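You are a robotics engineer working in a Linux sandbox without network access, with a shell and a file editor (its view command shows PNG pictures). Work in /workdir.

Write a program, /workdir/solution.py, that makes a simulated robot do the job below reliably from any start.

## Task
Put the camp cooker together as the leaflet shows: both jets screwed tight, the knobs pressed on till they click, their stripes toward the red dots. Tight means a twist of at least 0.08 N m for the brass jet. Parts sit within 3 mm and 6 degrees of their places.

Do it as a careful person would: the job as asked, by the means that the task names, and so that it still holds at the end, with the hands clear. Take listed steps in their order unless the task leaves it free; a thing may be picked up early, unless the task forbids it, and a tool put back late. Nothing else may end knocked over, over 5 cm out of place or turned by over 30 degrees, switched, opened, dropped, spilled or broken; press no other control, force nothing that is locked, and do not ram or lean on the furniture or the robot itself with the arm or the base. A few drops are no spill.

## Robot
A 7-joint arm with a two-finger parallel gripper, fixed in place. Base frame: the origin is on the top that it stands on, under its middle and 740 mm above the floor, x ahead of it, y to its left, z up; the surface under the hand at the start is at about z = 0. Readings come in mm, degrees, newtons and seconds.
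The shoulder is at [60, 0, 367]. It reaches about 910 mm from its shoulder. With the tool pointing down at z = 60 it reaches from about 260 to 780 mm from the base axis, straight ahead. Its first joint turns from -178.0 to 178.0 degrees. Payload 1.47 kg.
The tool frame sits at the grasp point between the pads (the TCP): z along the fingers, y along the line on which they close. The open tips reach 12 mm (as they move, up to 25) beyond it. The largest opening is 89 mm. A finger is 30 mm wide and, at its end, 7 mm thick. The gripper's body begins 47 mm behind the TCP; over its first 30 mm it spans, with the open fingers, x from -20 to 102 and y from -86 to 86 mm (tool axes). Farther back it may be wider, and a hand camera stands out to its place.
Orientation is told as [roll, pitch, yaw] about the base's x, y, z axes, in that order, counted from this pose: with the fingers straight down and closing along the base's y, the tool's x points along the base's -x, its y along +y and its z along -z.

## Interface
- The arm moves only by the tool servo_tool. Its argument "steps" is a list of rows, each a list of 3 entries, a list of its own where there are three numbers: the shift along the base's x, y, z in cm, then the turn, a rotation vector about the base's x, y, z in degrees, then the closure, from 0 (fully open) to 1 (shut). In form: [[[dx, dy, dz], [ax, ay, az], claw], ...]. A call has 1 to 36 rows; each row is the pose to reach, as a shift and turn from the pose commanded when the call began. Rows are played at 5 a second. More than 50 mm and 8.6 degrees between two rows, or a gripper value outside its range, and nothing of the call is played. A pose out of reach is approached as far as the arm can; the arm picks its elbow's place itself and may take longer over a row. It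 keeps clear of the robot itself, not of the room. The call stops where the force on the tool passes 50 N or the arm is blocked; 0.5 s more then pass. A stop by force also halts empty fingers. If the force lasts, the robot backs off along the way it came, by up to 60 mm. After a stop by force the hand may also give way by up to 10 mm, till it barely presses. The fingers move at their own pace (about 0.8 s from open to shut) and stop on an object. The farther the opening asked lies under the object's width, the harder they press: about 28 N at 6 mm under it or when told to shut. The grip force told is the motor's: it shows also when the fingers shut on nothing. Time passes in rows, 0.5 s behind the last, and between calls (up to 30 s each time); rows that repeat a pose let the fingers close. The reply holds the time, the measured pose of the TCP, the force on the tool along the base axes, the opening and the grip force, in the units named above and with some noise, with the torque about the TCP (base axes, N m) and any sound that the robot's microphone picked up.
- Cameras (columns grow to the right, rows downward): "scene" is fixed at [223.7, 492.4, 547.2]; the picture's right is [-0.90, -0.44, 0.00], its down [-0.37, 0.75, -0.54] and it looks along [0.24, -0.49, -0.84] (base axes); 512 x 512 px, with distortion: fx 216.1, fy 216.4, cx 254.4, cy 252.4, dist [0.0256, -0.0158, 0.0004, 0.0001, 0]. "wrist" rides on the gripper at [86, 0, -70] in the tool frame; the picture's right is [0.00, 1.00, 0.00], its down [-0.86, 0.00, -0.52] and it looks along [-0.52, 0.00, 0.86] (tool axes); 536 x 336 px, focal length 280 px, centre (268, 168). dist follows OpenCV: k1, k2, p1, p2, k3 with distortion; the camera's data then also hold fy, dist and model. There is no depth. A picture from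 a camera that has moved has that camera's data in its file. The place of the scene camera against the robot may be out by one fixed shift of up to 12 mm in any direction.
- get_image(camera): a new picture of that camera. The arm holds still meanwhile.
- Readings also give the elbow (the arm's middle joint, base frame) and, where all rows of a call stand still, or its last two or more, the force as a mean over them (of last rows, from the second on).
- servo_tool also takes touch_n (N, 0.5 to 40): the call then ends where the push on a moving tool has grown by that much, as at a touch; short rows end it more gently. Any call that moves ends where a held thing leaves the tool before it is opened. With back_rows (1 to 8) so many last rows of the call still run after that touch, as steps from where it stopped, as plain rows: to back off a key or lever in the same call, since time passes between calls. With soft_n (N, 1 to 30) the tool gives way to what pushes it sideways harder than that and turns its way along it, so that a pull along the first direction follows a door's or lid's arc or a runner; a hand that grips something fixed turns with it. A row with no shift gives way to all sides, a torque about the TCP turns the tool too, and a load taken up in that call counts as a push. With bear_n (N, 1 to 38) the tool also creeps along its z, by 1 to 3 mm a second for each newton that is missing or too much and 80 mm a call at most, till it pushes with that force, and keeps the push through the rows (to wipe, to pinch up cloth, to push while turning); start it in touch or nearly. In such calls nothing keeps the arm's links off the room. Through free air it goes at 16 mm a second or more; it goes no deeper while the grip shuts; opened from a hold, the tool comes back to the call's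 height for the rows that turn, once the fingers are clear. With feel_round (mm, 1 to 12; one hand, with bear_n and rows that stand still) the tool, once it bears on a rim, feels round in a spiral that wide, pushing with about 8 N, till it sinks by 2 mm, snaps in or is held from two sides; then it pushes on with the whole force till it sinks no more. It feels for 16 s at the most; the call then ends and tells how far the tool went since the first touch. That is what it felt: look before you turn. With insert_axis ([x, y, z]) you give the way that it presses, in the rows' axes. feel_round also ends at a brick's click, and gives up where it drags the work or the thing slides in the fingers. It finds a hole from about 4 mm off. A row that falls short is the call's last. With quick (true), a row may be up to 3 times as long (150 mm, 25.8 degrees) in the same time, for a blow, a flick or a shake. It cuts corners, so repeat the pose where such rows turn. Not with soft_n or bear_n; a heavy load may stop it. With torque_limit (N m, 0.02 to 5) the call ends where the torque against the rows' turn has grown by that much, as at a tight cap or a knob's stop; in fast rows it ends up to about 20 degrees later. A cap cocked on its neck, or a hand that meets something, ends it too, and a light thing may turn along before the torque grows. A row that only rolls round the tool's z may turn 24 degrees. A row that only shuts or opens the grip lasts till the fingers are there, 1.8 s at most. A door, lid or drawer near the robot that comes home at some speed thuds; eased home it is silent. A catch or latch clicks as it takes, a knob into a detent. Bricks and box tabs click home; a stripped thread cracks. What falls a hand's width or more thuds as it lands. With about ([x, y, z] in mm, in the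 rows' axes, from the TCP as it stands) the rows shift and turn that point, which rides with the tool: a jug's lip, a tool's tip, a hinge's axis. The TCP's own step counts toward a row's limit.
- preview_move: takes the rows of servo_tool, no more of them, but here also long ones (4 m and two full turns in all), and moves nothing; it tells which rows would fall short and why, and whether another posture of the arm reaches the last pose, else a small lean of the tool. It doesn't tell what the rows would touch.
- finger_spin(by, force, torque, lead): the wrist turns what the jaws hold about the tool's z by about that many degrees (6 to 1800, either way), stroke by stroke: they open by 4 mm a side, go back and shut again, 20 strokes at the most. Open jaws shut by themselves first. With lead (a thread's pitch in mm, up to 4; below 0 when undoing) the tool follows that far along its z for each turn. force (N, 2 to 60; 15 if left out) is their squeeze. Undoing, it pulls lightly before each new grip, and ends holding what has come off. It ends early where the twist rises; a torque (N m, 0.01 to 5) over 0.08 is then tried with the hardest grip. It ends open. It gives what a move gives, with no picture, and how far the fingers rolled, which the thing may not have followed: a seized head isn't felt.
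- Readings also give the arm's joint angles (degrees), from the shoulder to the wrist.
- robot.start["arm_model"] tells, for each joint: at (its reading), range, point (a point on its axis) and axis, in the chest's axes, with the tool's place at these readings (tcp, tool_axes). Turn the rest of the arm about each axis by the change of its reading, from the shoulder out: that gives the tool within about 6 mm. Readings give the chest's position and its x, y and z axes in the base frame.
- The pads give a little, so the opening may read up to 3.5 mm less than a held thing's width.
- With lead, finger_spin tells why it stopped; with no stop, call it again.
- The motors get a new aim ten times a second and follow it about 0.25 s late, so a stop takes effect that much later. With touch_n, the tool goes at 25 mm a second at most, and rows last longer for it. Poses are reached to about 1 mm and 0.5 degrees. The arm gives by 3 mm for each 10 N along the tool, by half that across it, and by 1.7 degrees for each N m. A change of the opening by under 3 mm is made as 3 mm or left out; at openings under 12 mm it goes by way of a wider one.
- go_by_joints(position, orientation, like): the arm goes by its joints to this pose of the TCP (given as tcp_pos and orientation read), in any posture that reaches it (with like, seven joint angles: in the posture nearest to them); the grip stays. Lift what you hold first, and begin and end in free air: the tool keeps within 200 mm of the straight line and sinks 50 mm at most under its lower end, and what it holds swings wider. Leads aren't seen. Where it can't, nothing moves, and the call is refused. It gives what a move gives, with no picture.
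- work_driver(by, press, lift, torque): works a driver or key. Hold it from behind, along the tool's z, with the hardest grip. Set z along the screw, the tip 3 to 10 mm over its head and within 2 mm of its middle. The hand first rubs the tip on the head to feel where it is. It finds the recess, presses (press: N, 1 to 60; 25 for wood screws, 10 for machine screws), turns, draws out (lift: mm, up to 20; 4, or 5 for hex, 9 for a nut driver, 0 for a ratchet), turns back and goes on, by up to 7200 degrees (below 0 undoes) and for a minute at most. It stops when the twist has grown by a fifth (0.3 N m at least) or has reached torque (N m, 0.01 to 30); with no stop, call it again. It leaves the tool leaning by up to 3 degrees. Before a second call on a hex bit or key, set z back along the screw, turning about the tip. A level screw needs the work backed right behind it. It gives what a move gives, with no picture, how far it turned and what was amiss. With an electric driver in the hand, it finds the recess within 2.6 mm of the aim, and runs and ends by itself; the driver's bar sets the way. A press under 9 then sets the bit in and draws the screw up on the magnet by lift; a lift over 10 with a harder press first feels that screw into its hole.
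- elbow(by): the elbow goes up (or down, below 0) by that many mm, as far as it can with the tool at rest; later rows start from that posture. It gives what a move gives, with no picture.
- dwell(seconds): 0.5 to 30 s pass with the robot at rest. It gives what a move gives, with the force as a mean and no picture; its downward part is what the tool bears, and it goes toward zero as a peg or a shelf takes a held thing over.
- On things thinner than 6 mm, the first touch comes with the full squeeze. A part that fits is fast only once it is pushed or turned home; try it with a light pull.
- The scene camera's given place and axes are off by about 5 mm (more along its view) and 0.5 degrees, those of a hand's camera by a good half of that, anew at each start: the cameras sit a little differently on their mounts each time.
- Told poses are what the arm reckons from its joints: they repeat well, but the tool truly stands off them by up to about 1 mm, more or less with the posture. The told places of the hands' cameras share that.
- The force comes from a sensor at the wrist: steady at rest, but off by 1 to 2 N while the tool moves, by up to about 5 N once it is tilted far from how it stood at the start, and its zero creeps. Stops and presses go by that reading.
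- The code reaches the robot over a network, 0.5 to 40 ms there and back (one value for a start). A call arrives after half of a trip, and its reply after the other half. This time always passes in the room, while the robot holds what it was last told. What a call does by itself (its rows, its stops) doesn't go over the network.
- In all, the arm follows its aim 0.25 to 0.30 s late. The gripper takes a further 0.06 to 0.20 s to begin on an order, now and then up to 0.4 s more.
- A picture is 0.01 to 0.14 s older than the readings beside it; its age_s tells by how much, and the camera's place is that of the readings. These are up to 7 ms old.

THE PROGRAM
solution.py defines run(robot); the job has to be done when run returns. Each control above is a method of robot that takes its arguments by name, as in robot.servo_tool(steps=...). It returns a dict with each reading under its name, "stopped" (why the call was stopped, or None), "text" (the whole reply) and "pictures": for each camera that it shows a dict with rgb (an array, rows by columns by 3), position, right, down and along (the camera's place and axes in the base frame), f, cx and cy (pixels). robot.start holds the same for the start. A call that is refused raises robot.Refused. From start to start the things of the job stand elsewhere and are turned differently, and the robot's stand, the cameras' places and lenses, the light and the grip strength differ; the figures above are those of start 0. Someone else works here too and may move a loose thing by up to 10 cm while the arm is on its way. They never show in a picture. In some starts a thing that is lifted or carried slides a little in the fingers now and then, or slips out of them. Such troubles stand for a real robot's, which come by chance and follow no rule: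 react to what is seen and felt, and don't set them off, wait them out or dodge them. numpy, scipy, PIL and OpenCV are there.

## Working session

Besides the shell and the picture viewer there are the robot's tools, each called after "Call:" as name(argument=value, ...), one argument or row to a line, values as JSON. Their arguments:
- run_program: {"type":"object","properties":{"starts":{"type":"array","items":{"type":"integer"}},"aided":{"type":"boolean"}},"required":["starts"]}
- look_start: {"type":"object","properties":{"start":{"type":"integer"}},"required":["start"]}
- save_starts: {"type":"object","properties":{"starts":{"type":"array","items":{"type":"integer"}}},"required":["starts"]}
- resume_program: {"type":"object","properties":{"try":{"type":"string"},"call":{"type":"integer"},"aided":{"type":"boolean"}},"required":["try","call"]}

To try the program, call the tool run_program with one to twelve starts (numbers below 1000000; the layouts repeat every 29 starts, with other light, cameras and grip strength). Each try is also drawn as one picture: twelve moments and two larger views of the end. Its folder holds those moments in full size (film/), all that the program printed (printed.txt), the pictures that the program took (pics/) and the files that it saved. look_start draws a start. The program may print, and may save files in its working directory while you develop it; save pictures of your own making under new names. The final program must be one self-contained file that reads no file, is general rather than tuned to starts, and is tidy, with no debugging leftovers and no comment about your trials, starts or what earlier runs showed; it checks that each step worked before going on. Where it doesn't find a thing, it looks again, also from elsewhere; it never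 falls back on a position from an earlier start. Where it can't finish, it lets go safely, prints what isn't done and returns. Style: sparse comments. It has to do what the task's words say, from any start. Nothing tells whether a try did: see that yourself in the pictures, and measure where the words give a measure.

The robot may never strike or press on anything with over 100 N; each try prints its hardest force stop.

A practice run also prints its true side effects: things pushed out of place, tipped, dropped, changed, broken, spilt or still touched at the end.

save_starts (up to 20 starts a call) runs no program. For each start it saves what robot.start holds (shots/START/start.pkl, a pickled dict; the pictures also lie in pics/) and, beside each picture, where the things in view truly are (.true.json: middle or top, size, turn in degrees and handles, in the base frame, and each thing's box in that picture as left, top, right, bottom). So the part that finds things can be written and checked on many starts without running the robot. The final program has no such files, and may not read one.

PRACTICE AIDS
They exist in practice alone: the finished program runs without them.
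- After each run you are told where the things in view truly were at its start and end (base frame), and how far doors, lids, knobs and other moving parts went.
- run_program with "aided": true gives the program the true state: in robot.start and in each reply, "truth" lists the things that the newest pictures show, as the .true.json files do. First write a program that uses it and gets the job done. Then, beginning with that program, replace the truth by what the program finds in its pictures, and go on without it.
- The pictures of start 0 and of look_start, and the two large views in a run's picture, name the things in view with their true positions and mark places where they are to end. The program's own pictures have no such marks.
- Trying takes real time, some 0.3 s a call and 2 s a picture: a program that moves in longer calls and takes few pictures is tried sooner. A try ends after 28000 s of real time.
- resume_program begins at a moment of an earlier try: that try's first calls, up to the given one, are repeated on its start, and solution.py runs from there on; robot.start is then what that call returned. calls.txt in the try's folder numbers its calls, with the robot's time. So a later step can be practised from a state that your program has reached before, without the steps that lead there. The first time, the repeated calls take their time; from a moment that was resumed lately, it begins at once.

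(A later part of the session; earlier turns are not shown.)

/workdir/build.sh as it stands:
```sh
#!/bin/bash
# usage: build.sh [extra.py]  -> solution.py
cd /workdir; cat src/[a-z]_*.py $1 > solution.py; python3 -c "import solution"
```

```bash
cd /workdir && sed -n 400,713p src/h_job.py; cat src/g_stray.py
```

```text
            if stopped or borne > 1.8 * TIGHT:
                break
        return borne

    def press(self):
        """Presses the knob on; if no click was heard, a light pull tells whether it is fast."""
        arm, pose = self.arm, self.arm.pose
        for depth in range(1, 20):
            if 'snap' in arm.heard or arm.force[2] > 41 or arm.play([raised(pose, -depth)]):
                break
        arm.line(pose, 4)
        if 'snap' not in arm.heard and not arm.touch(raised(pose, 8), 1, 6):
            raise Trouble('the knob does not click')

    def note_done(self):
        self.done.append(self.todo.pop(0))
        self.astray = None

    def seat(self, plan, seat):
        arm, kind = self.arm, plan.part.kind
        heading = plan.seat.yaw + plan.leave + plan.hold.heading
        self.travel(raised(self.pose_at(self.case * seat, heading, plan.lean), kind.entry + kind.sag + 20))
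        view = self.look()
        self.check_load(view)
        self.check_case(view)
        arm.heard, place = '', self.case * seat
        if kind is SHIELD:
            self.gauge(self.pose_at(place, heading, plan.lean))
        (self.thread if kind in (JET, KNOB) else self.lower)(self.pose_at(place, heading, plan.lean))
        if kind is JET:
            return self.screw(place)
        if kind is KNOB:
            self.press()
        self.let_go()
        self.note_done()
        arm.follow(rise(arm.pose, arm.pose.p[2] + 35))
        if kind is not KNOB and not self.looks_seated(kind, place):
            self.todo.insert(0, self.done.pop())
            self.astray = place.p
            raise Trouble(f'the {kind.name} does not seem to sit in its place')

    def looks_seated(self, kind, place):
        if kind is SHIELD:
            outward = place.R[:, 1] * np.sign((place.p - self.case.p) @ place.R[:, 1])
            view = self.look_from(shifted(self.arm.pose, 65 * outward))
            return face_tint(place, view) > 0.1 or bead_offset(place, view) is not None
        frame, share = fit(kind.shape, place, [self.look()], (3, 3, 0, 0, 0, 4 * bool(kind.symmetry)), (8, 5, 3, 2, 1.5))
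        return share > 0.4 and close_to(place, frame, 2.7, 5)

    def steady(self, seat):
        """Where a shield has tipped to one side of its slot, a finger eases its bead back."""
        arm, place, opening = self.arm, self.case * seat, 28
        plan = plan_move(Part(SHIELD, place), place, self.blocks(), [Hold(0, 0, 75, 0, opening - SHIELD.slack, 0)], SHIELD.leans)
        if plan.hold is None:
            return
        over = raised(grasp_pose(plan.hold, place, plan.take, plan.lean), 50)
        arm.claw = 1 - opening / 89
        self.travel(over)
        view, beyond, side = self.look(), 1.4, 0
        self.check_case(view)
        place = self.case * seat
        low = grasp_pose(plan.hold, place, plan.take, plan.lean)
        for _ in range(6):
            aside = bead_offset(place, view)
            if aside is None or abs(aside) < 4:
                return
            beyond, side = beyond + 0.8 * side * np.sign(aside), np.sign(aside)
            arm.line(raised(low, 15))
            if not arm.touch(low, 4):
                arm.line(shifted(low, -side * (opening / 2 - 3 + beyond) * place.R[:, 1]), 1)
                arm.line(low, 3)
            arm.line(over)
            view = self.look()

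    # ------------------------------------------------------------ setting a fallen part right

    def load_points(self):
        return np.vstack([hand_points(self.arm.width), self.load.held.place(BODIES[self.load.kind].corners)])

    def leave_on_table(self, lean, turned):
        pose = plan_rest(self.arm.tool.p, lean, turned, self.load_points(), self.blocks(), self.table)
        if pose is None:
            raise Trouble('there is no free spot on the table')
        self.travel(raised(pose, 45)._replace(lean=max(lean, -10)))
        arm, over = self.arm, self.arm.pose
        if lean < -30:
            arm.hop(over)
        arm.line(raised(pose, 20))
        arm.touch(raised(pose, -4))
        self.let_go()
        arm.line(raised(over, 30))

    def stand_up(self, part):
        arm, regrip = self.arm, plan_regrip(part, self.blocks())
        if regrip.pose is None or self.hemmed_in:
            self.hemmed_in = False
            return self.drag(part)
        arm.claw = 1 - (regrip.width + 14) / 89
        self.travel(raised(regrip.pose, BODIES[part.kind].size / 2 + 15))
        if arm.touch(regrip.pose, 2) and arm.tool.p[2] > regrip.pose.p[2] + 2.5:
            self.hemmed_in = True
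            raise Trouble(f'something is in the way of the fallen {part.kind.name}')
        self.shut(*part, regrip.width, 5)
        if arm.touch(raised(arm.pose, 12), 3, 10):
            self.let_go()
            raise Trouble(f'the fallen {part.kind.name} is caught')
        self.leave_on_table(regrip.lean, regrip.twist)

    def drag(self, part):
        """Draws a part away from what it lies against or too close to."""
        draw = plan_draw(part, self.blocks())
        if draw:
            return self.draw_out(BODIES[part.kind].size + 14, *draw)
        arm, (pose, way) = self.arm, plan_drag(part, self.blocks())
        arm.claw = 1.0
        self.travel(raised(pose, 30))
        arm.touch(raised(pose, -8), 1.5, 3)
        arm.wipe(shifted(arm.pose, way))
        arm.follow(rise(arm.pose, arm.pose.p[2] + 70))
        self.astray = part.frame.place(BODIES[part.kind].middle) + way

    def draw_out(self, opening, inner, outer):
        arm = self.arm
        arm.claw = 1 - opening / 89
        self.travel(raised(outer, 40))
        if not arm.play(arm.through([outer, inner], 3), touch_n=4):
            arm.jaws(0)
            self.astray = outer.p
        arm.touch(raised(outer, 1), 3, 15)
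        arm.jaws(opening)
        arm.follow(rise(arm.pose, arm.pose.p[2] + 70))

    def move_clear(self, part):
        self.loose, self.astray = [other for other in self.loose if other is not part], part.frame.p
        self.arm.jaws(89)
        merit, frame, _ = self.seek(part.kind, part.frame.p)
        if merit < 0.8:
            self.ruled_out.append(part)
            raise Lost(f'the {part.kind.name} is not where it was')
        self.drag(Part(part.kind, frame))

    def take_by_edges(self, frame, pose, side):
        """The fingers open only just wide enough, so one first sweeps the bead along while the other rides over the plate."""
        arm, to_bead = self.arm, side * unit(pose.heading + 90)
        low = shifted(pose, 2.8 * UP + 4 * to_bead)._replace(roll=-2.0 * side)
        self.travel(raised(low, 15))
        arm.touch(low, 1.5, 3)
        arm.line(shifted(low, -7 * to_bead), 2)
        arm.line(shifted(pose, 4 * UP - 0.5 * to_bead), 2)
        arm.touch(raised(arm.pose, -8), 1, 3)
        arm.line(raised(arm.pose, 0.8))
        self.shut(SHIELD, frame, 85)
        arm.line(raised(arm.pose, 12), 3)

    def lean_on_wall(self):
        """Leans the shield that is held by its edges against the cooker, with its bead hooked over the slot's rim."""
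        arm, pose, out = self.arm, wall_pose(self.case), self.case.R[:, 0]
        uphill = -6 * tool_at(pose).R[:, 1]
        self.travel(shifted(pose, 25 * UP + 20 * out))
        arm.line(shifted(pose, uphill + 8 * out), 5)
        arm.touch(shifted(pose, uphill - 8 * out), 1, 2)
        arm.touch(shifted(arm.pose, out - uphill), 1, 3)
        self.load, self.astray = None, self.case.place([WALL + 15, WALL_Y, 0])
        arm.jaws(89)
        arm.line(shifted(arm.pose, 30 * out + 2 * UP), 3)
        arm.line(Pose(arm.pose.p + 110 * UP, pose.heading, 0.0))

    def topple(self, frame, pose, way):
        arm = self.arm
        arm.claw = 1.0
        self.travel(raised(pose, 30))
        if arm.touch(raised(pose, -10), 1.5, 3):
            arm.line(raised(arm.pose, 0.8))
        arm.touch(shifted(arm.pose, way), 4, 6)
        arm.follow(rise(arm.pose, 150))
        self.astray = frame.place(BODIES[SHIELD].middle) + way / 2

    def regrip(self, seat):
        """Stands the held shield on the table, where the fingers keep it from falling, and seats it with a new, deep grip."""
        arm, held = self.arm, self.load.held
        plan = plan_stand(arm.tool.p, self.case * seat, self.blocks(), self.table)
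        standing = pose_of(plan.part.frame * upright(0, 0, 0, plan.take + 180 * (held.R[0, 0] < 0)) * held.inverse())
        self.travel(raised(standing, SHIELD.sag + 10))
        arm.touch(raised(standing, -15), 1.5, 4)
        self.load, self.astray = None, plan.part.frame.p
        arm.jaws(15)
        arm.touch(raised(grasp_pose(plan.hold, plan.part.frame, plan.take, plan.lean), 25), 3, 3)
        self.grip(plan)
        self.seat(plan, seat)

    def take_by_bead(self, frame, pose):
        arm = self.arm
        arm.claw, self.hemmed_in = 1 - 18 / 89, True
        self.travel(shifted(pose, -35 * tool_at(pose).R[:, 2]))
        arm.touch(pose, 1.5, 3)
        self.shut(SHIELD, frame, 6)
        if arm.touch(shifted(pose, 15 * (UP + frame.R[:, 2])), 3, 10):
            self.let_go()
            raise Trouble('the fallen wind shield is caught')
        self.hemmed_in = False

    def can_wait(self, frame, seat):
        """A shield that has fallen by the rack is left there while others can still be taken from it."""
        block = (*self.astray[:2], frame.yaw, 70, 42 * np.sin(np.radians(frame.tilt)), 3, frame.place(SHIELD.points)[:, 2].max())
        if any(np.linalg.norm(part.frame.p - self.astray) < 200 and
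               plan_seating(part, self.case * seat, np.vstack([self.blocks(part), block])).hold for part in self.loose):
            self.waiting, self.astray = self.waiting + [block], None
        return self.astray is None

    def rescue_shield(self, frame, seat):
        """Does the next thing that a fallen shield needs to get clear, lean against the cooker, and be taken by its bead."""
        frame = raised(frame, -frame.p[2] * (frame.p[2] < 4 and frame.tilt < 58))
        pose = frame.tilt < 58 and not self.hemmed_in and plan_bead_grip(frame, self.blocks())
        if pose:
            return self.take_by_bead(frame, pose)
        self.hemmed_in = False
        push = frame.tilt < 70 and frame.p[2] < DECK / 2 and plan_topple(frame, self.blocks())
        if push:
            return self.topple(frame, *push)
        cost, pose, side = plan_edge_grip(frame, self.blocks())
        if abs(frame.tilt - 89) > 6 or cost == np.inf:
            return self.drag(Part(SHIELD, frame))
        self.take_by_edges(frame, pose, side)
        if side < 0:
            return self.leave_on_table(0.0, 100 * np.sign(twist(pose) or 1))
        self.lean_on_wall()

    def rescue(self, kind, seat):
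        frame, place = self.search(kind), self.case * seat
        off = place.inverse() * frame
        if self.astray is None:
            return
        aside = np.linalg.norm(off.place(BODIES[kind].middle)[:2])
        in_place = aside < (7.5 if kind is SHIELD else 3.5) and off.tilt < 8 and abs(wrap(off.yaw, kind.symmetry or 1)) < 6
        if in_place and kind is JET and off.p[2] < 5.5:
            self.arm.claw = 1 - 25 / 89
            self.travel(Pose(place.p + 50 * UP, polar(place.p)[1], 0.0))
            self.screw(place)
        elif in_place and kind not in (JET, KNOB) and off.p[2] < 3:
            self.note_done()
        elif kind is not SHIELD:
            self.stand_up(Part(kind, frame))
        elif not self.can_wait(frame, seat):
            self.rescue_shield(frame, seat)

    # ------------------------------------------------------------ the order of work

    def advance(self):
        """Does the next thing that the next part needs."""
        kind, seat = self.todo[0]
        if self.load:
            return self.regrip(seat)
        if self.lost:
            return self.survey()
        place = self.case * seat
        if self.waiting and self.astray is None and not (self.loose and self.choose(kind, place).hold):
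            self.astray = np.array([*self.waiting.pop()[:2], 0])
        if self.astray is not None or all(part.kind is not kind for part in self.loose):
            return self.rescue(kind, seat)
        plan = self.approach(kind, place)
        if plan.hold is None:
            return self.move_clear(plan.part)
        self.take(plan)
        if plan.seat is place:
            return self.seat(plan, seat)
        frame = self.set_down(self.pose_at(plan.seat, plan.seat.yaw + plan.leave + plan.hold.heading, plan.lean))
        self.loose, self.astray = self.loose + [Part(kind, upright(*frame.p[:2], 0, frame.yaw))], None

    def recover(self):
        """After a trouble: frees the hand, unless a shield still hangs in it."""
        self.arm.untangle()
        if not (self.holding() and self.load.kind is SHIELD and self.arm.width < 10):
            self.free_hand()

    def free_hand(self):
        """Puts down what is held, or notes where it fell, and rises."""
        arm = self.arm
        arm.untangle()
        if self.holding() and self.load.kind is SHIELD and np.linalg.norm(arm.tool.p - self.load.source.p) > 30:
            self.leave_on_table(0.0, 0.0)
        elif self.holding():
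            arm.play(rise(arm.pose, arm.pose.p[2] + 10))
            self.set_down(self.load.source)
        elif self.load:
            self.astray, self.load = arm.tool.place(self.load.held.p), None
        elif arm.claw == 1:
            arm.jaws(arm.width + 12)
        arm.play(rise(arm.pose, arm.pose.p[2] + 50 * (arm.pose.p[2] < 200)))


def run(robot):
    job, trouble, attempts = Job(robot), None, 0
    while job.todo and attempts < 18:
        left = len(job.todo)
        try:
            if trouble:
                print('Trying again:', trouble)
                job.recover()
            trouble = None
            job.advance()
        except (Trouble, robot.Refused) as error:
            trouble = error
            job.lost |= isinstance(error, Lost)
        attempts = 0 if len(job.todo) < left else attempts + 1
    try:
        job.free_hand()
        for seat in [seat for kind, seat in job.done if kind is SHIELD]:
            job.steady(seat)
    except (Trouble, robot.Refused):
        job.arm.jaws(job.arm.width + 15)
    with suppress(robot.Refused):
        job.arm.play(rise(job.arm.pose, 300))
    if job.todo:
        print('Not done:', ', '.join(kind.name for kind, _ in job.todo), f'({trouble})' if trouble else '')


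# ---------------------------------------------------------------- setting a fallen part right

# A regrip: the pose that takes a part, its width there, and the lean and twist at which to leave it.
Regrip = namedtuple('Regrip', 'cost pose width lean twist')
# The cooker's right wall, and the place along it for leaning a shield.
WALL, WALL_Y = 172.0, -40.0


def awkwardness(pose, opening, blocks, lift=100):
    """Infinite where the arm can't take the pose or the hand has no room."""
    if strain(pose) > 20 or abs(twist(pose)) > 150:
        return np.inf
    wrist = wrist_point(pose) + grid(50, 50, [-55])
    room = min(reaching_gap(blocks, pose, hand_points(opening), lift), gap(blocks, wrist), wrist[0, 2] - 15)
    return strain(pose) + (twist(pose) / 90) ** 2 + max(0, 10 - room) ** 2 / 5 if room > 0.5 else np.inf


def lowest(pose, points):
    return tool_at(pose).place(points)[:, 2].min()


def plan_regrip(part, blocks):
    """Takes the part across its waist, so that a change of lean stands it up; failing that, by its ends, to move it clear."""
    (kind, frame), best = part, Regrip(np.inf, None, 0, 0, 0)
    body, hold, axis = BODIES[kind], (kind.spare_holds + kind.holds)[0], frame.R[:, 2]
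    frame = raised(frame, -body.lowest(frame) * (body.lowest(frame) < 2.5))
    corners, floor = frame.place(body.corners), body.lowest(frame) + 1.2
    steepest, most_lift, falls_back = (-72, 5, 80) if kind in CAPS else (-50, 4, 100)
    for heading in frame.yaw + np.arange(0, 360, 90 if kind is SUPPORT else 5):
        across, ahead = axes(heading, 0)[:, 1], unit(heading)
        askew, tilt = np.degrees(np.arcsin(min(abs(axis @ across), 1))), np.degrees(np.arctan2(axis @ ahead, axis[2]))
        by_ends = abs(axis @ ahead) < 0.1 and askew > 45 and body.size < 60
        if askew > 15 and not by_ends:
            continue
        waist = frame.place(body.middle if by_ends or kind is JET else (hold.tips + 6.5) * UP) + hold.y * across
        width = np.ptp(corners @ across) if by_ends else hold.width
        tips = [(x, 0, finger_reach(width)) for x in (-15, 15)]
        turned = wrap(heading - np.degrees(np.arctan2(axis[1], axis[0]))) if 20 < frame.tilt < 160 else 180 * (tilt < 0)
        for lean in range(-30, 36, 5):
            leave = lean if by_ends else np.clip(lean - tilt, steepest, 35)
            left = abs(tilt - lean + leave)
            for x in range(-10, 11, 5):
                pose = Pose(waist - axes(heading, lean) @ [x, 0, finger_reach(width) - 6.5], heading, lean)
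                lift = max(floor - lowest(pose, tips), 0)
                pose = raised(pose, lift)
                held, leaving = tool_at(pose).local(corners), pose._replace(lean=leave)
                fall = max(lowest(leaving, held) - lowest(leaving, tips), 0)
                cost = (40 if by_ends else (askew / 4) ** 2 + left / 4 + 8 * (left > 30)) + lift ** 2 + fall / 2 + (x / 8) ** 2
                cost += (lean / 30) ** 2 + (leave / 40) ** 2 + 6 * (leave > 25) + 60 * (left > falls_back)
                if lift < most_lift and cost < best.cost:
                    cost += awkwardness(pose, width + 14, blocks)
                    if cost < best.cost:
                        best = Regrip(cost, pose, width, leave, np.clip(turned, -110, 110) * (left > 20 or by_ends))
    return best


def plan_rest(start, lean, turned, points, blocks, table):
    """A pose, at the lean and about the twist, in which the points of hand and load meet the table on a free spot."""
    best = np.inf, None
    for cost, spot in free_spots(table, blocks, start):
        for change in (0, 20, -20, 40, -40) if lean >= -30 else (0, 30, -30, 45, -45, 60, -60):
            pose = Pose(spot, polar(spot)[1] + turned * (lean >= -30) + change, lean)
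            pose = raised(pose, -lowest(pose, points))
            total = cost / 2 + abs(change) / 10
            room = gap(blocks, tool_at(pose).place(points)) if total < best[0] else 0
            if room > 12:
                best = min(best, (total + (40 - room) / 3 + awkwardness(pose, 60, blocks), pose), key=lambda b: b[0])
    return best[1]


def plan_edge_grip(frame, blocks):
    """The pose that spans a flat shield from edge to edge, as (cost, pose, side); side is 1 where the bead is on its left."""
    options = []
    for side in (1, -1):
        heading = np.degrees(np.arctan2(frame.R[1, 2], frame.R[0, 2])) - 90 * side
        for along in (0, 20, -20, 40, -40):
            p = frame.place([along, 0, 42.5])
            pose = Pose(np.array([*p[:2], (p[2] - 2) * (p[2] > 6) + finger_reach(89)]), heading, 0.0)
            options.append((awkwardness(raised(pose, 4), 97, blocks) + abs(along) / 5 + 25 * (side < 0), pose, side))
    return min(options, key=lambda option: option[0])


def wall_pose(case):
    """The pose that leans a shield, held by its edges, against the cooker's right wall."""
    pose = Pose(case.place([WALL + 38, WALL_Y, 9.5]), case.yaw + 90, 0.0, 56.0)
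    return pose._replace(p=tool_at(pose).place([0, -42.5, -12.5]))


def plan_stand(start, seat, blocks, table):
    """A plan that seats a shield from a free spot near the start."""
    for _, spot in free_spots(table, blocks, start)[:40]:
        stand = upright(*spot, polar(spot)[1])
        plan = plan_seating(Part(SHIELD, stand), seat, blocks)
        if plan.hold and gap(blocks, stand.place(SHIELD.points)) > 25:
            return plan
    raise Trouble('there is no free spot on the table')


def plan_bead_grip(frame, blocks):
    """Takes a leaning shield by its bead; the hand may stay a little steeper, clear of what the shield leans on."""
    best, bead = (np.inf, None), frame._replace(p=frame.place(82 * UP))
    for steeper in (0, 10):
        shield = nudged(frame, np.array([0, 0, 0, -steeper * np.sign(frame.R[2, 1]), 0, 0]), bead)
        for x in range(-63, 64, 9):
            for grasp in (grasp_pose(Hold(x, 0, 71, 0, 6, 0), upright(0, 0), spin, lean) for spin in (0, 180) for lean in range(-30, 31, 6)):
                pose = pose_of(shield * tool_at(grasp))
                cost = abs(x) / 8 + abs(grasp.lean) / 2 + steeper / 3 + awkwardness(pose, 18, blocks)
                best = min(best, (cost, pose), key=lambda option: option[0])
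    return best[1]


def plan_topple(frame, blocks):
    """A pose for the shut fingers behind a leaning shield's top, or else at its end, and the level push that brings it down."""
    down, bearing = -frame.R[:, 2] * [1, 1, 0], polar(frame.p)[1]
    down, outward = down / np.linalg.norm(down), unit(bearing + wrap(frame.yaw - bearing, 180))
    pushes = [(abs(x) / 10, frame.place([x, 0, 82]) - 14 * down, 100 * down + 50 * outward) for x in (0, -30, 30, -55, 55)]
    pushes.append((50, frame.place(20 * UP) - 95 * outward - 5 * UP, 135 * outward))
    best = np.inf, None
    for cost, tips, way in pushes:
        for pose in (grasp_pose(Hold(0, 0, 0, 0, 0, 0), upright(*tips, frame.yaw), spin, lean) for spin in (0, 180) for lean in LEANS):
            total = cost + abs(pose.lean) / 3 + sum(awkwardness(shifted(pose, 6 * UP + t * way), 0, blocks) for t in (0, 1))
            best = min(best, (total, (pose, way)), key=lambda option: option[0])
    return best[1]


def plan_draw(part, blocks):
    """For a small part at the stand's plate: the pose that reaches under the plate for it, and one to draw it out to."""
    body, best = BODIES[part.kind], (np.inf, None)
    middle = upright(*part.frame.place(body.middle)[:2])
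    if body.size > 60 or gap(blocks[:1], middle.p[None]) > 30:
        return None
    for lean in (24, 30, 35, 39):
        for shift in (6, 2):
            for heading in range(0, 360, 5):
                pose = grasp_pose(Hold(0, 0, 3, 0, body.size, shift), middle, heading, lean)
                way = [shifted(pose, out * unit(heading)) for out in (0, 25, 50)]
                if gap(blocks[:1], tool_at(way[-1]).place(hand_points(body.size + 14))) > 3:
                    cost = lean / 2 - shift + sum(awkwardness(q, body.size + 14, blocks, 0) for q in way)
                    best = min(best, (cost, way[::2]), key=lambda option: option[0])
    return best[1]


def plan_drag(part, blocks):
    """The pose that presses on a part, and the level shift that brings the part into the open."""
    kind, frame = part
    shadow, corners = frame.place(kind.points) * [1, 1, 0], frame.place(BODIES[kind].corners)
    way = max((60 * unit(a) for a in range(0, 360, 15)),
              key=lambda way: gap(blocks, shadow + way) + 2 * gap(blocks, shadow + way / 3) - abs(polar(shadow.mean(0) + way)[0] - 400) / 15)
    if kind is SHIELD and frame.tilt > 35:
        spots = frame.place([(x, 0, z) for x in (0, -35, 35) for z in (20, 42, 65)])
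    else:
        spots = [np.array([*frame.place((84 if kind is SHIELD else kind.height / 2) * UP)[:2], corners[:, 2].max()])]
    poses = [Pose(spot - finger_reach(0) * axes(heading, lean)[:, 2], heading, lean) for spot in spots
             for heading in frame.yaw + np.arange(0, 360, 90 if kind is SHIELD else 30) for lean in (0, 12, -12, 24, -24)]
    cost, pose = min(((awkwardness(raised(pose, 5), 0, blocks) + awkwardness(shifted(pose, 5 * UP + way), 0, blocks)
                       + pose.p[2] / 3 + abs(pose.lean) / 2, pose) for pose in poses), key=lambda option: option[0])
    if cost == np.inf:
        raise Trouble(f'there is no room to reach the {kind.name}')
    return pose, way
```

```bash
cd /workdir && cp -r src src_bak12 && ./build.sh; wc -l solution.py; python3 -m pyflakes solution.py 2>/dev/null | head; grep -n "print(" solution.py
```

```text
2040 solution.py
2023:                print('Trying again:', trouble)
2040:        print('Not done:', ', '.join(kind.name for kind, _ in job.todo), f'({trouble})' if trouble else '')
```

Call:
run_program(
  starts=[161,162,163,164,165,166,167,168,169,170],
)

```text
start 161: the program ran to its end; ended at 1007 s after 477 calls; force stops 0; side effects: none; picture: runs/113_start161/film.png
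truly, at the start (base frame, mm): cooker case middle [282.0, 58.0, 39.0], turned -91.0 degrees; drip dish middle [236.0, 507.0, 7.0], turned -90.0 degrees; large burner ring middle [247.0, -275.0, 17.0], turned -121.0 degrees; large burner cap middle [135.0, -291.0, 8.0], turned -18.0 degrees; pan support middle [135.0, 381.0, 31.0], turned 58.0 degrees; drip dish middle [421.0, -254.0, 7.0], turned -84.0 degrees; small burner ring middle [499.0, -111.0, 17.0], turned 76.0 degrees; small burner cap middle [238.0, -193.0, 8.0], turned -176.0 degrees; pan support middle [515.0, -391.0, 31.0], turned 21.0 degrees; wind shield middle [360.0, 366.0, 49.0], turned -101.0 degrees; wind shield middle [401.0, 357.0, 49.0], turned -101.0 degrees; wind shield middle [443.0, 349.0, 49.0], turned -101.0 degrees; wind shield middle [484.0, 341.0, 49.0], turned -101.0 degrees; gas knob middle [349.0, -394.0, 13.0], turned -85.0 degrees; brass jet middle [515.0, -262.0, 7.0], turned -62.0 degrees; gas knob middle [518.0, -23.0, 13.0], turned 165.0 degrees
truly, at the end (base frame, mm): cooker case middle [282.0, 58.0, 39.0], turned -91.0 degrees; drip dish middle [293.0, -15.0, 62.0], turned -159.0 degrees; large burner ring middle [295.0, 146.0, 74.0], turned -32.0 degrees; large burner cap middle [296.0, 145.0, 93.0], turned 92.0 degrees; pan support middle [296.0, 145.0, 86.0], turned -1.0 degrees; drip dish middle [295.0, 145.0, 62.0], turned -35.0 degrees; small burner ring middle [293.0, -15.0, 74.0], turned 85.0 degrees; small burner cap middle [293.0, -15.0, 93.0], turned -126.0 degrees; pan support middle [293.0, -15.0, 86.0], turned 89.0 degrees; wind shield middle [376.0, 140.0, 98.0], turned -90.0 degrees; wind shield middle [374.0, -12.0, 98.0], turned 89.0 degrees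; wind shield middle [288.0, -95.0, 98.0], turned 180.0 degrees; wind shield middle [292.0, 225.0, 98.0], turned 179.0 degrees; gas knob middle [201.0, 146.0, 70.0], turned -90.0 degrees; gas knob middle [199.0, -14.0, 70.0], turned -91.0 degrees; cooker leaflet middle [658.0, 48.0, 133.0], turned -88.0 degrees

start 162: the program ran to its end; ended at 1121 s after 561 calls; force stops 0; side effects: none; picture: runs/113_start162/film.png
truly, at the start (base frame, mm): cooker case middle [370.0, 92.0, 39.0], turned -83.0 degrees; drip dish middle [-16.0, 459.0, 7.0], turned 116.0 degrees; large burner ring middle [280.0, -230.0, 17.0], turned 5.0 degrees; large burner cap middle [147.0, -298.0, 8.0], turned -85.0 degrees; pan support middle [159.0, 262.0, 31.0], turned 73.0 degrees; drip dish middle [410.0, -167.0, 7.0], turned -88.0 degrees; small burner ring middle [537.0, -189.0, 17.0], turned 83.0 degrees; small burner cap middle [180.0, -201.0, 8.0], turned -43.0 degrees; pan support middle [450.0, -290.0, 31.0], turned -90.0 degrees; wind shield middle [384.0, 436.0, 49.0], turned -110.0 degrees; wind shield middle [423.0, 421.0, 49.0], turned -110.0 degrees; wind shield middle [462.0, 407.0, 49.0], turned -110.0 degrees; wind shield middle [502.0, 392.0, 49.0], turned -110.0 degrees; gas knob middle [190.0, -71.0, 13.0], turned -35.0 degrees; brass jet middle [536.0, -303.0, 7.0], turned 17.0 degrees; gas knob middle [269.0, -379.0, 13.0], turned -25.0 degrees
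truly, at the end (base frame, mm): cooker case middle [369.0, 91.0, 39.0], turned -83.0 degrees; drip dish middle [391.0, 21.0, 62.0], turned 29.0 degrees; large burner ring middle [370.0, 179.0, 74.0], turned 83.0 degrees; large burner cap middle [370.0, 179.0, 93.0], turned 13.0 degrees; pan support middle [370.0, 178.0, 86.0], turned 8.0 degrees; drip dish middle [370.0, 178.0, 62.0], turned -40.0 degrees; small burner ring middle [391.0, 21.0, 74.0], turned -159.0 degrees; small burner cap middle [391.0, 20.0, 93.0], turned 20.0 degrees; pan support middle [391.0, 20.0, 86.0], turned -83.0 degrees; wind shield middle [452.0, 186.0, 98.0], turned -83.0 degrees; wind shield middle [470.0, 35.0, 98.0], turned 97.0 degrees; wind shield middle [397.0, -59.0, 98.0], turned -172.0 degrees; wind shield middle [355.0, 258.0, 98.0], turned -173.0 degrees; gas knob middle [297.0, 8.0, 70.0], turned -82.0 degrees; gas knob middle [277.0, 167.0, 70.0], turned -83.0 degrees; cooker leaflet middle [617.0, 91.0, 133.0], turned -92.0 degrees

start 163: the program ran to its end; ended at 1038 s after 510 calls; force stops 0; side effects: none; picture: runs/113_start163/film.png
truly, at the start (base frame, mm): cooker case middle [363.0, 155.0, 39.0], turned -89.0 degrees; drip dish middle [74.0, 474.0, 7.0], turned -146.0 degrees; large burner ring middle [170.0, -142.0, 17.0], turned 61.0 degrees; large burner cap middle [245.0, -230.0, 8.0], turned -75.0 degrees; pan support middle [113.0, 333.0, 31.0], turned 107.0 degrees; drip dish middle [385.0, -91.0, 7.0], turned -89.0 degrees; small burner ring middle [468.0, -315.0, 17.0], turned 18.0 degrees; small burner cap middle [356.0, -301.0, 8.0], turned 62.0 degrees; pan support middle [559.0, -194.0, 31.0], turned 88.0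 degrees; wind shield middle [397.0, 444.0, 49.0], turned -70.0 degrees; wind shield middle [436.0, 458.0, 49.0], turned -70.0 degrees; wind shield middle [476.0, 473.0, 49.0], turned -70.0 degrees; wind shield middle [515.0, 487.0, 49.0], turned -70.0 degrees; gas knob middle [293.0, -108.0, 13.0], turned 141.0 degrees; gas knob middle [519.0, -108.0, 13.0], turned -77.0 degrees; cooker leaflet middle [644.0, 149.0, 133.0], turned -96.0 degrees
truly, at the end (base frame, mm): cooker case middle [363.0, 154.0, 39.0], turned -89.0 degrees; drip dish middle [377.0, 82.0, 62.0], turned 146.0 degrees; large burner ring middle [373.0, 242.0, 74.0], turned 152.0 degrees; large burner cap middle [373.0, 243.0, 93.0], turned 16.0 degrees; pan support middle [377.0, 82.0, 86.0], turned 1.0 degrees; drip dish middle [373.0, 242.0, 62.0], turned -57.0 degrees; small burner ring middle [376.0, 82.0, 74.0], turned 69.0 degrees; small burner cap middle [377.0, 82.0, 93.0], turned 123.0 degrees; pan support middle [373.0, 242.0, 86.0], turned 91.0 degrees; wind shield middle [455.0, 239.0, 98.0], turned -89.0 degrees; wind shield middle [458.0, 87.0, 98.0], turned -89.0 degrees; wind shield middle [373.0, 2.0, 98.0], turned -179.0 degrees; wind shield middle [367.0, 320.0, 98.0], turned -179.0 degrees; gas knob middle [279.0, 240.0, 70.0], turned -88.0 degrees; gas knob middle [282.0, 80.0, 70.0], turned -89.0 degrees; cooker leaflet middle [644.0, 149.0, 133.0], turned -96.0 degrees

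start 164: the program ran to its end; ended at 1209 s after 592 calls; force stops 0; side effects: none; picture: runs/113_start164/film.png
truly, at the start (base frame, mm): cooker case middle [287.0, 73.0, 39.0], turned -93.0 degrees; drip dish middle [130.0, 483.0, 7.0], turned -146.0 degrees; large burner ring middle [411.0, -468.0, 17.0], turned -173.0 degrees; large burner cap middle [193.0, -394.0, 8.0], turned 100.0 degrees; pan support middle [187.0, 347.0, 31.0], turned 174.0 degrees; drip dish middle [422.0, -206.0, 7.0], turned -81.0 degrees; small burner ring middle [475.0, -74.0, 17.0], turned 114.0 degrees; small burner cap middle [325.0, -256.0, 8.0], turned -88.0 degrees; pan support middle [557.0, -304.0, 31.0], turned -146.0 degrees; wind shield middle [377.0, 384.0, 49.0], turned -79.0 degrees; wind shield middle [419.0, 392.0, 49.0], turned -79.0 degrees; wind shield middle [460.0, 399.0, 49.0], turned -79.0 degrees; wind shield middle [501.0, 407.0, 49.0], turned -79.0 degrees; gas knob middle [313.0, -381.0, 13.0], turned -86.0 degrees; gas knob middle [515.0, -178.0, 13.0], turned 71.0 degrees; cooker leaflet middle [658.0, -12.0, 133.0], turned -88.0 degrees
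truly, at the end (base frame, mm): cooker case middle [286.0, 74.0, 39.0], turned -93.0 degrees; drip dish middle [303.0, 160.0, 62.0], turned 141.0 degrees; large burner ring middle [303.0, 160.0, 74.0], turned -86.0 degrees; large burner cap middle [302.0, 159.0, 93.0], turned -153.0 degrees; pan support middle [303.0, 160.0, 86.0], turned 87.0 degrees; drip dish middle [293.0, 0.0, 62.0], turned -54.0 degrees; small burner ring middle [294.0, 0.0, 74.0], turned 121.0 degrees; small burner cap middle [294.0, 0.0, 93.0], turned -51.0 degrees; pan support middle [294.0, 0.0, 86.0], turned -93.0 degrees; wind shield middle [303.0, 239.0, 98.0], turned 177.0 degrees; wind shield middle [384.0, 151.0, 98.0], turned -93.0 degrees; wind shield middle [376.0, 0.0, 98.0], turned -93.0 degrees; wind shield middle [286.0, -80.0, 98.0], turned 177.0 degrees; gas knob middle [209.0, 165.0, 70.0], turned -93.0 degrees; gas knob middle [200.0, 5.0, 70.0], turned -93.0 degrees; cooker leaflet middle [658.0, -12.0, 133.0], turned -88.0 degrees
Trying again: stopped in row 13: the held thing left the tool; the commanded pose is now the measured one
Trying again: stopped in row 6: the held thing left the tool; the commanded pose is now the measured one

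start 165: the program ran to its end; ended at 1146 s after 555 calls; force stops 0; side effects: none; picture: runs/113_start165/film.png
truly, at the start (base frame, mm): cooker case middle [308.0, 155.0, 39.0], turned -86.0 degrees; drip dish middle [101.0, 658.0, 7.0], turned 102.0 degrees; large burner ring middle [304.0, -303.0, 17.0], turned 5.0 degrees; large burner cap middle [100.0, -232.0, 8.0], turned 135.0 degrees; pan support middle [85.0, 319.0, 31.0], turned 106.0 degrees; drip dish middle [416.0, -128.0, 7.0], turned -88.0 degrees; small burner ring middle [317.0, -85.0, 17.0], turned 17.0 degrees; small burner cap middle [239.0, -110.0, 8.0], turned -94.0 degrees; pan support middle [535.0, -245.0, 31.0], turned 84.0 degrees; wind shield middle [287.0, 444.0, 49.0], turned -73.0 degrees; wind shield middle [327.0, 456.0, 49.0], turned -73.0 degrees; wind shield middle [367.0, 468.0, 49.0], turned -73.0 degrees; wind shield middle [407.0, 481.0, 49.0], turned -73.0 degrees; brass jet middle [311.0, -214.0, 7.0], turned -23.0 degrees; gas knob middle [473.0, 57.0, 13.0], turned -70.0 degrees; gas knob middle [440.0, -225.0, 13.0], turned -97.0 degrees
truly, at the end (base frame, mm): cooker case middle [308.0, 155.0, 39.0], turned -86.0 degrees; drip dish middle [314.0, 242.0, 62.0], turned 36.0 degrees; large burner ring middle [314.0, 243.0, 74.0], turned 99.0 degrees; large burner cap middle [314.0, 243.0, 93.0], turned -101.0 degrees; pan support middle [326.0, 83.0, 86.0], turned 4.0 degrees; drip dish middle [326.0, 83.0, 62.0], turned -61.0 degrees; small burner ring middle [326.0, 84.0, 74.0], turned 51.0 degrees; small burner cap middle [325.0, 83.0, 93.0], turned -50.0 degrees; pan support middle [314.0, 242.0, 86.0], turned 94.0 degrees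; wind shield middle [304.0, 321.0, 98.0], turned -176.0 degrees; wind shield middle [405.0, 93.0, 98.0], turned -86.0 degrees; wind shield middle [326.0, 2.0, 98.0], turned -176.0 degrees; wind shield middle [398.0, 243.0, 98.0], turned -86.0 degrees; gas knob middle [231.0, 76.0, 70.0], turned -86.0 degrees; gas knob middle [220.0, 236.0, 70.0], turned -86.0 degrees; cooker leaflet middle [634.0, 112.0, 133.0], turned -84.0 degrees
Trying again: stopped in row 8: the held thing left the tool; the commanded pose is now the measured one
Trying again: stopped in row 6: the held thing left the tool; the commanded pose is now the measured one

start 166: the program ran to its end; ended at 1283 s after 624 calls; force stops 0; side effects: none; picture: runs/113_start166/film.png
truly, at the start (base frame, mm): cooker case middle [277.0, 11.0, 39.0], turned -82.0 degrees; drip dish middle [155.0, 438.0, 7.0], turned -163.0 degrees; large burner ring middle [511.0, -293.0, 17.0], turned -131.0 degrees; large burner cap middle [108.0, -525.0, 8.0], turned -120.0 degrees; pan support middle [180.0, 285.0, 31.0], turned 6.0 degrees; drip dish middle [405.0, -268.0, 7.0], turned -91.0 degrees; small burner ring middle [235.0, -317.0, 17.0], turned -100.0 degrees; small burner cap middle [143.0, -256.0, 8.0], turned -67.0 degrees; pan support middle [316.0, -451.0, 31.0], turned -115.0 degrees; wind shield middle [292.0, 324.0, 49.0], turned -91.0 degrees; wind shield middle [334.0, 324.0, 49.0], turned -91.0 degrees; wind shield middle [376.0, 323.0, 49.0], turned -91.0 degrees; wind shield middle [418.0, 323.0, 49.0], turned -91.0 degrees; gas knob middle [106.0, -393.0, 13.0], turned -99.0 degrees; gas knob middle [336.0, -351.0, 13.0], turned -50.0 degrees; cooker leaflet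 middle [568.0, 11.0, 133.0], turned -92.0 degrees
truly, at the end (base frame, mm): cooker case middle [277.0, 10.0, 39.0], turned -82.0 degrees; drip dish middle [277.0, 98.0, 62.0], turned 142.0 degrees; large burner ring middle [277.0, 98.0, 74.0], turned -63.0 degrees; large burner cap middle [277.0, 98.0, 93.0], turned -12.0 degrees; pan support middle [277.0, 99.0, 86.0], turned -82.0 degrees; drip dish middle [299.0, -60.0, 62.0], turned -65.0 degrees; small burner ring middle [299.0, -60.0, 74.0], turned -52.0 degrees; small burner cap middle [299.0, -60.0, 93.0], turned -7.0 degrees; pan support middle [299.0, -60.0, 86.0], turned -82.0 degrees; wind shield middle [358.0, 105.0, 98.0], turned -82.0 degrees; wind shield middle [380.0, -45.0, 98.0], turned 98.0 degrees; wind shield middle [307.0, -141.0, 98.0], turned -172.0 degrees; wind shield middle [262.0, 177.0, 98.0], turned -172.0 degrees; gas knob middle [206.0, -73.0, 70.0], turned -82.0 degrees; gas knob middle [184.0, 86.0, 70.0], turned -82.0 degrees; cooker leaflet middle [568.0, 11.0, 133.0], turned -92.0 degrees
Trying again: stopped in row 5: the held thing left the tool; the commanded pose is now the measured one
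Trying again: stopped in row 23: the held thing left the tool; the commanded pose is now the measured one

start 167: the program ran to its end; ended at 1067 s after 524 calls; force stops 0; side effects: none; picture: runs/113_start167/film.png
truly, at the start (base frame, mm): cooker case middle [303.0, 101.0, 39.0], turned -91.0 degrees; drip dish middle [34.0, 481.0, 7.0], turned 95.0 degrees; large burner ring middle [211.0, -236.0, 17.0], turned 104.0 degrees; large burner cap middle [61.0, -356.0, 8.0], turned -17.0 degrees; pan support middle [104.0, 295.0, 31.0], turned -65.0 degrees; drip dish middle [352.0, -154.0, 7.0], turned -105.0 degrees; small burner ring middle [324.0, -262.0, 17.0], turned 158.0 degrees; small burner cap middle [239.0, -153.0, 8.0], turned -156.0 degrees; pan support middle [519.0, -384.0, 31.0], turned 107.0 degrees; wind shield middle [309.0, 459.0, 49.0], turned -99.0 degrees; wind shield middle [350.0, 452.0, 49.0], turned -99.0 degrees; wind shield middle [391.0, 446.0, 49.0], turned -99.0 degrees; wind shield middle [433.0, 439.0, 49.0], turned -99.0 degrees; gas knob middle [453.0, -147.0, 13.0], turned -143.0 degrees; cooker leaflet middle [612.0, 94.0, 133.0], turned -93.0 degrees
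truly, at the end (base frame, mm): cooker case middle [302.0, 101.0, 39.0], turned -91.0 degrees; drip dish middle [316.0, 188.0, 62.0], turned 10.0 degrees; large burner ring middle [316.0, 189.0, 74.0], turned -157.0 degrees; large burner cap middle [316.0, 188.0, 93.0], turned 113.0 degrees; pan support middle [315.0, 188.0, 86.0], turned 179.0 degrees; drip dish middle [313.0, 28.0, 62.0], turned -67.0 degrees; small burner ring middle [313.0, 28.0, 74.0], turned -153.0 degrees; small burner cap middle [313.0, 29.0, 93.0], turned -107.0 degrees; pan support middle [313.0, 28.0, 86.0], turned 179.0 degrees; wind shield middle [312.0, 268.0, 98.0], turned 179.0 degrees; wind shield middle [395.0, 31.0, 98.0], turned -91.0 degrees; wind shield middle [307.0, -51.0, 98.0], turned 179.0 degrees; wind shield middle [398.0, 184.0, 98.0], turned -91.0 degrees; gas knob middle [221.0, 190.0, 70.0], turned -91.0 degrees; gas knob middle [219.0, 30.0, 70.0], turned -91.0 degrees; cooker leaflet middle [612.0, 94.0, 133.0], turned -93.0 degrees

start 168: the program ran to its end; ended at 1073 s after 509 calls; force stops 0; side effects: none; picture: runs/113_start168/film.png
truly, at the start (base frame, mm): cooker case middle [317.0, 93.0, 39.0], turned -89.0 degrees; drip dish middle [152.0, 572.0, 7.0], turned -15.0 degrees; large burner ring middle [383.0, -308.0, 17.0], turned 139.0 degrees; large burner cap middle [184.0, -275.0, 8.0], turned 80.0 degrees; pan support middle [116.0, 354.0, 31.0], turned 163.0 degrees; drip dish middle [502.0, -185.0, 7.0], turned 151.0 degrees; small burner ring middle [374.0, -132.0, 17.0], turned 1.0 degrees; small burner cap middle [264.0, -403.0, 8.0], turned 89.0 degrees; pan support middle [546.0, -346.0, 31.0], turned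 -12.0 degrees; wind shield middle [250.0, 424.0, 49.0], turned -124.0 degrees; wind shield middle [285.0, 401.0, 49.0], turned -124.0 degrees; wind shield middle [320.0, 377.0, 49.0], turned -124.0 degrees; wind shield middle [355.0, 354.0, 49.0], turned -124.0 degrees; brass jet middle [21.0, -204.0, 7.0], turned -170.0 degrees; gas knob middle [291.0, -205.0, 13.0], turned 35.0 degrees; brass jet middle [261.0, -115.0, 7.0], turned -165.0 degrees
truly, at the end (base frame, mm): cooker case middle [316.0, 93.0, 39.0], turned -89.0 degrees; drip dish middle [330.0, 21.0, 62.0], turned -92.0 degrees; large burner ring middle [327.0, 180.0, 74.0], turned -150.0 degrees; large burner cap middle [327.0, 180.0, 93.0], turned -179.0 degrees; pan support middle [327.0, 180.0, 86.0], turned 91.0 degrees; drip dish middle [327.0, 180.0, 62.0], turned -169.0 degrees; small burner ring middle [330.0, 20.0, 74.0], turned 62.0 degrees; small burner cap middle [330.0, 21.0, 93.0], turned 151.0 degrees; pan support middle [331.0, 20.0, 86.0], turned 1.0 degrees; wind shield middle [321.0, 260.0, 98.0], turned -179.0 degrees; wind shield middle [409.0, 178.0, 98.0], turned -89.0 degrees; wind shield middle [412.0, 27.0, 98.0], turned -89.0 degrees; wind shield middle [327.0, -58.0, 98.0], turned -179.0 degrees; gas knob middle [232.0, 178.0, 70.0], turned -89.0 degrees; gas knob middle [236.0, 18.0, 70.0], turned -89.0 degrees; cooker leaflet middle [553.0, 225.0, 133.0], turned -89.0 degrees

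start 169: the program ran to its end; ended at 1043 s after 510 calls; force stops 0; side effects: none; picture: runs/113_start169/film.png
truly, at the start (base frame, mm): cooker case middle [175.0, 301.0, 39.0], turned -43.0 degrees; drip dish middle [-253.0, 417.0, 7.0], turned -132.0 degrees; large burner ring middle [597.0, 333.0, 17.0], turned -40.0 degrees; large burner cap middle [429.0, -17.0, 8.0], turned 39.0 degrees; pan support middle [-122.0, 473.0, 31.0], turned 18.0 degrees; drip dish middle [403.0, 155.0, 7.0], turned 27.0 degrees; small burner ring middle [574.0, 21.0, 17.0], turned -39.0 degrees; small burner cap middle [431.0, -155.0, 8.0], turned 76.0 degrees; pan support middle [514.0, 274.0, 31.0], turned 27.0 degrees; wind shield middle [-7.0, 577.0, 49.0], turned -19.0 degrees; wind shield middle [7.0, 617.0, 49.0], turned -19.0 degrees; wind shield middle [21.0, 656.0, 49.0], turned -19.0 degrees; wind shield middle [34.0, 696.0, 49.0], turned -19.0 degrees; gas knob middle [356.0, 60.0, 13.0], turned -91.0 degrees; brass jet middle [266.0, 19.0, 7.0], turned 137.0 degrees; gas knob middle [597.0, 201.0, 13.0], turned -18.0 degrees
truly, at the end (base frame, mm): cooker case middle [175.0, 301.0, 39.0], turned -43.0 degrees; drip dish middle [237.0, 261.0, 62.0], turned 157.0 degrees; large burner ring middle [121.0, 369.0, 74.0], turned 0.0 degrees; large burner cap middle [121.0, 369.0, 93.0], turned 119.0 degrees; pan support middle [120.0, 370.0, 86.0], turned -43.0 degrees; drip dish middle [120.0, 369.0, 62.0], turned 67.0 degrees; small burner ring middle [237.0, 260.0, 74.0], turned 20.0 degrees; small burner cap middle [238.0, 260.0, 93.0], turned 156.0 degrees; pan support middle [237.0, 260.0, 86.0], turned 137.0 degrees;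 wind shield middle [291.0, 323.0, 98.0], turned -43.0 degrees; wind shield middle [292.0, 203.0, 98.0], turned -133.0 degrees; wind shield middle [180.0, 427.0, 98.0], turned -43.0 degrees; wind shield middle [60.0, 420.0, 98.0], turned -133.0 degrees; gas knob middle [56.0, 300.0, 70.0], turned -43.0 degrees; gas knob middle [173.0, 191.0, 70.0], turned -43.0 degrees; cooker leaflet middle [349.0, 519.0, 133.0], turned -49.0 degrees

start 170: the program ran to its end; ended at 1103 s after 525 calls; force stops 0; side effects: none; picture: runs/113_start170/film.png
truly, at the start (base frame, mm): cooker case middle [297.0, 61.0, 39.0], turned -84.0 degrees; drip dish middle [200.0, 557.0, 7.0], turned -117.0 degrees; large burner ring middle [375.0, -387.0, 17.0], turned 83.0 degrees; large burner cap middle [74.0, -204.0, 8.0], turned -159.0 degrees; pan support middle [195.0, 373.0, 31.0], turned -34.0 degrees; drip dish middle [552.0, -217.0, 7.0], turned -13.0 degrees; small burner ring middle [367.0, -176.0, 17.0], turned -118.0 degrees; small burner cap middle [209.0, -290.0, 8.0], turned 19.0 degrees; pan support middle [547.0, -354.0, 31.0], turned 171.0 degrees; wind shield middle [383.0, 417.0, 49.0], turned -65.0 degrees; wind shield middle [421.0, 436.0, 49.0], turned -65.0 degrees; wind shield middle [459.0, 454.0, 49.0], turned -65.0 degrees; wind shield middle [497.0, 472.0, 49.0], turned -65.0 degrees; brass jet middle [460.0, -41.0, 7.0], turned 132.0 degrees; gas knob middle [220.0, -174.0, 13.0], turned 7.0 degrees; gas knob middle [446.0, -276.0, 13.0], turned -166.0 degrees
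truly, at the end (base frame, mm): cooker case middle [296.0, 61.0, 39.0], turned -84.0 degrees; drip dish middle [299.0, 148.0, 62.0], turned -170.0 degrees; large burner ring middle [298.0, 148.0, 74.0], turned 169.0 degrees; large burner cap middle [298.0, 149.0, 93.0], turned -33.0 degrees; pan support middle [299.0, 148.0, 86.0], turned -84.0 degrees; drip dish middle [315.0, -11.0, 62.0], turned 15.0 degrees; small burner ring middle [315.0, -11.0, 74.0], turned -92.0 degrees; small burner cap middle [315.0, -11.0, 93.0], turned 76.0 degrees; pan support middle [316.0, -11.0, 86.0], turned -174.0 degrees; wind shield middle [381.0, 153.0, 98.0], turned -84.0 degrees; wind shield middle [398.0, 2.0, 98.0], turned 96.0 degrees; wind shield middle [319.0, -92.0, 98.0], turned -174.0 degrees; wind shield middle [286.0, 228.0, 98.0], turned -174.0 degrees; gas knob middle [222.0, -20.0, 70.0], turned -84.0 degrees; gas knob middle [205.0, 139.0, 70.0], turned -84.0 degrees; cooker leaflet middle [628.0, 119.0, 133.0], turned -87.0 degrees
Trying again: the gas knob was not gripped
```

```bash
cd /workdir; ls runs/113_start161; sed -n 1,5p runs/113_start161/calls.txt | cut -c1-250; grep -n "finger_spin" runs/113_start161/calls.txt | cut -c1-250; cat runs/113_start161/printed.txt
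```

```text
calls.txt
film
film.png
pics
printed.txt
solution.py
1 0.8 s servo_tool
2 1.9 s servo_tool
3 5.4 s go_by_joints
4 6.2 s servo_tool
5 6.2 s get_image
74:74 171.1 s finger_spin
77:77 228.2 s finger_spin
107:107 317.1 s finger_spin
110:110 373.4 s finger_spin
113:113 387.6 s finger_spin
```

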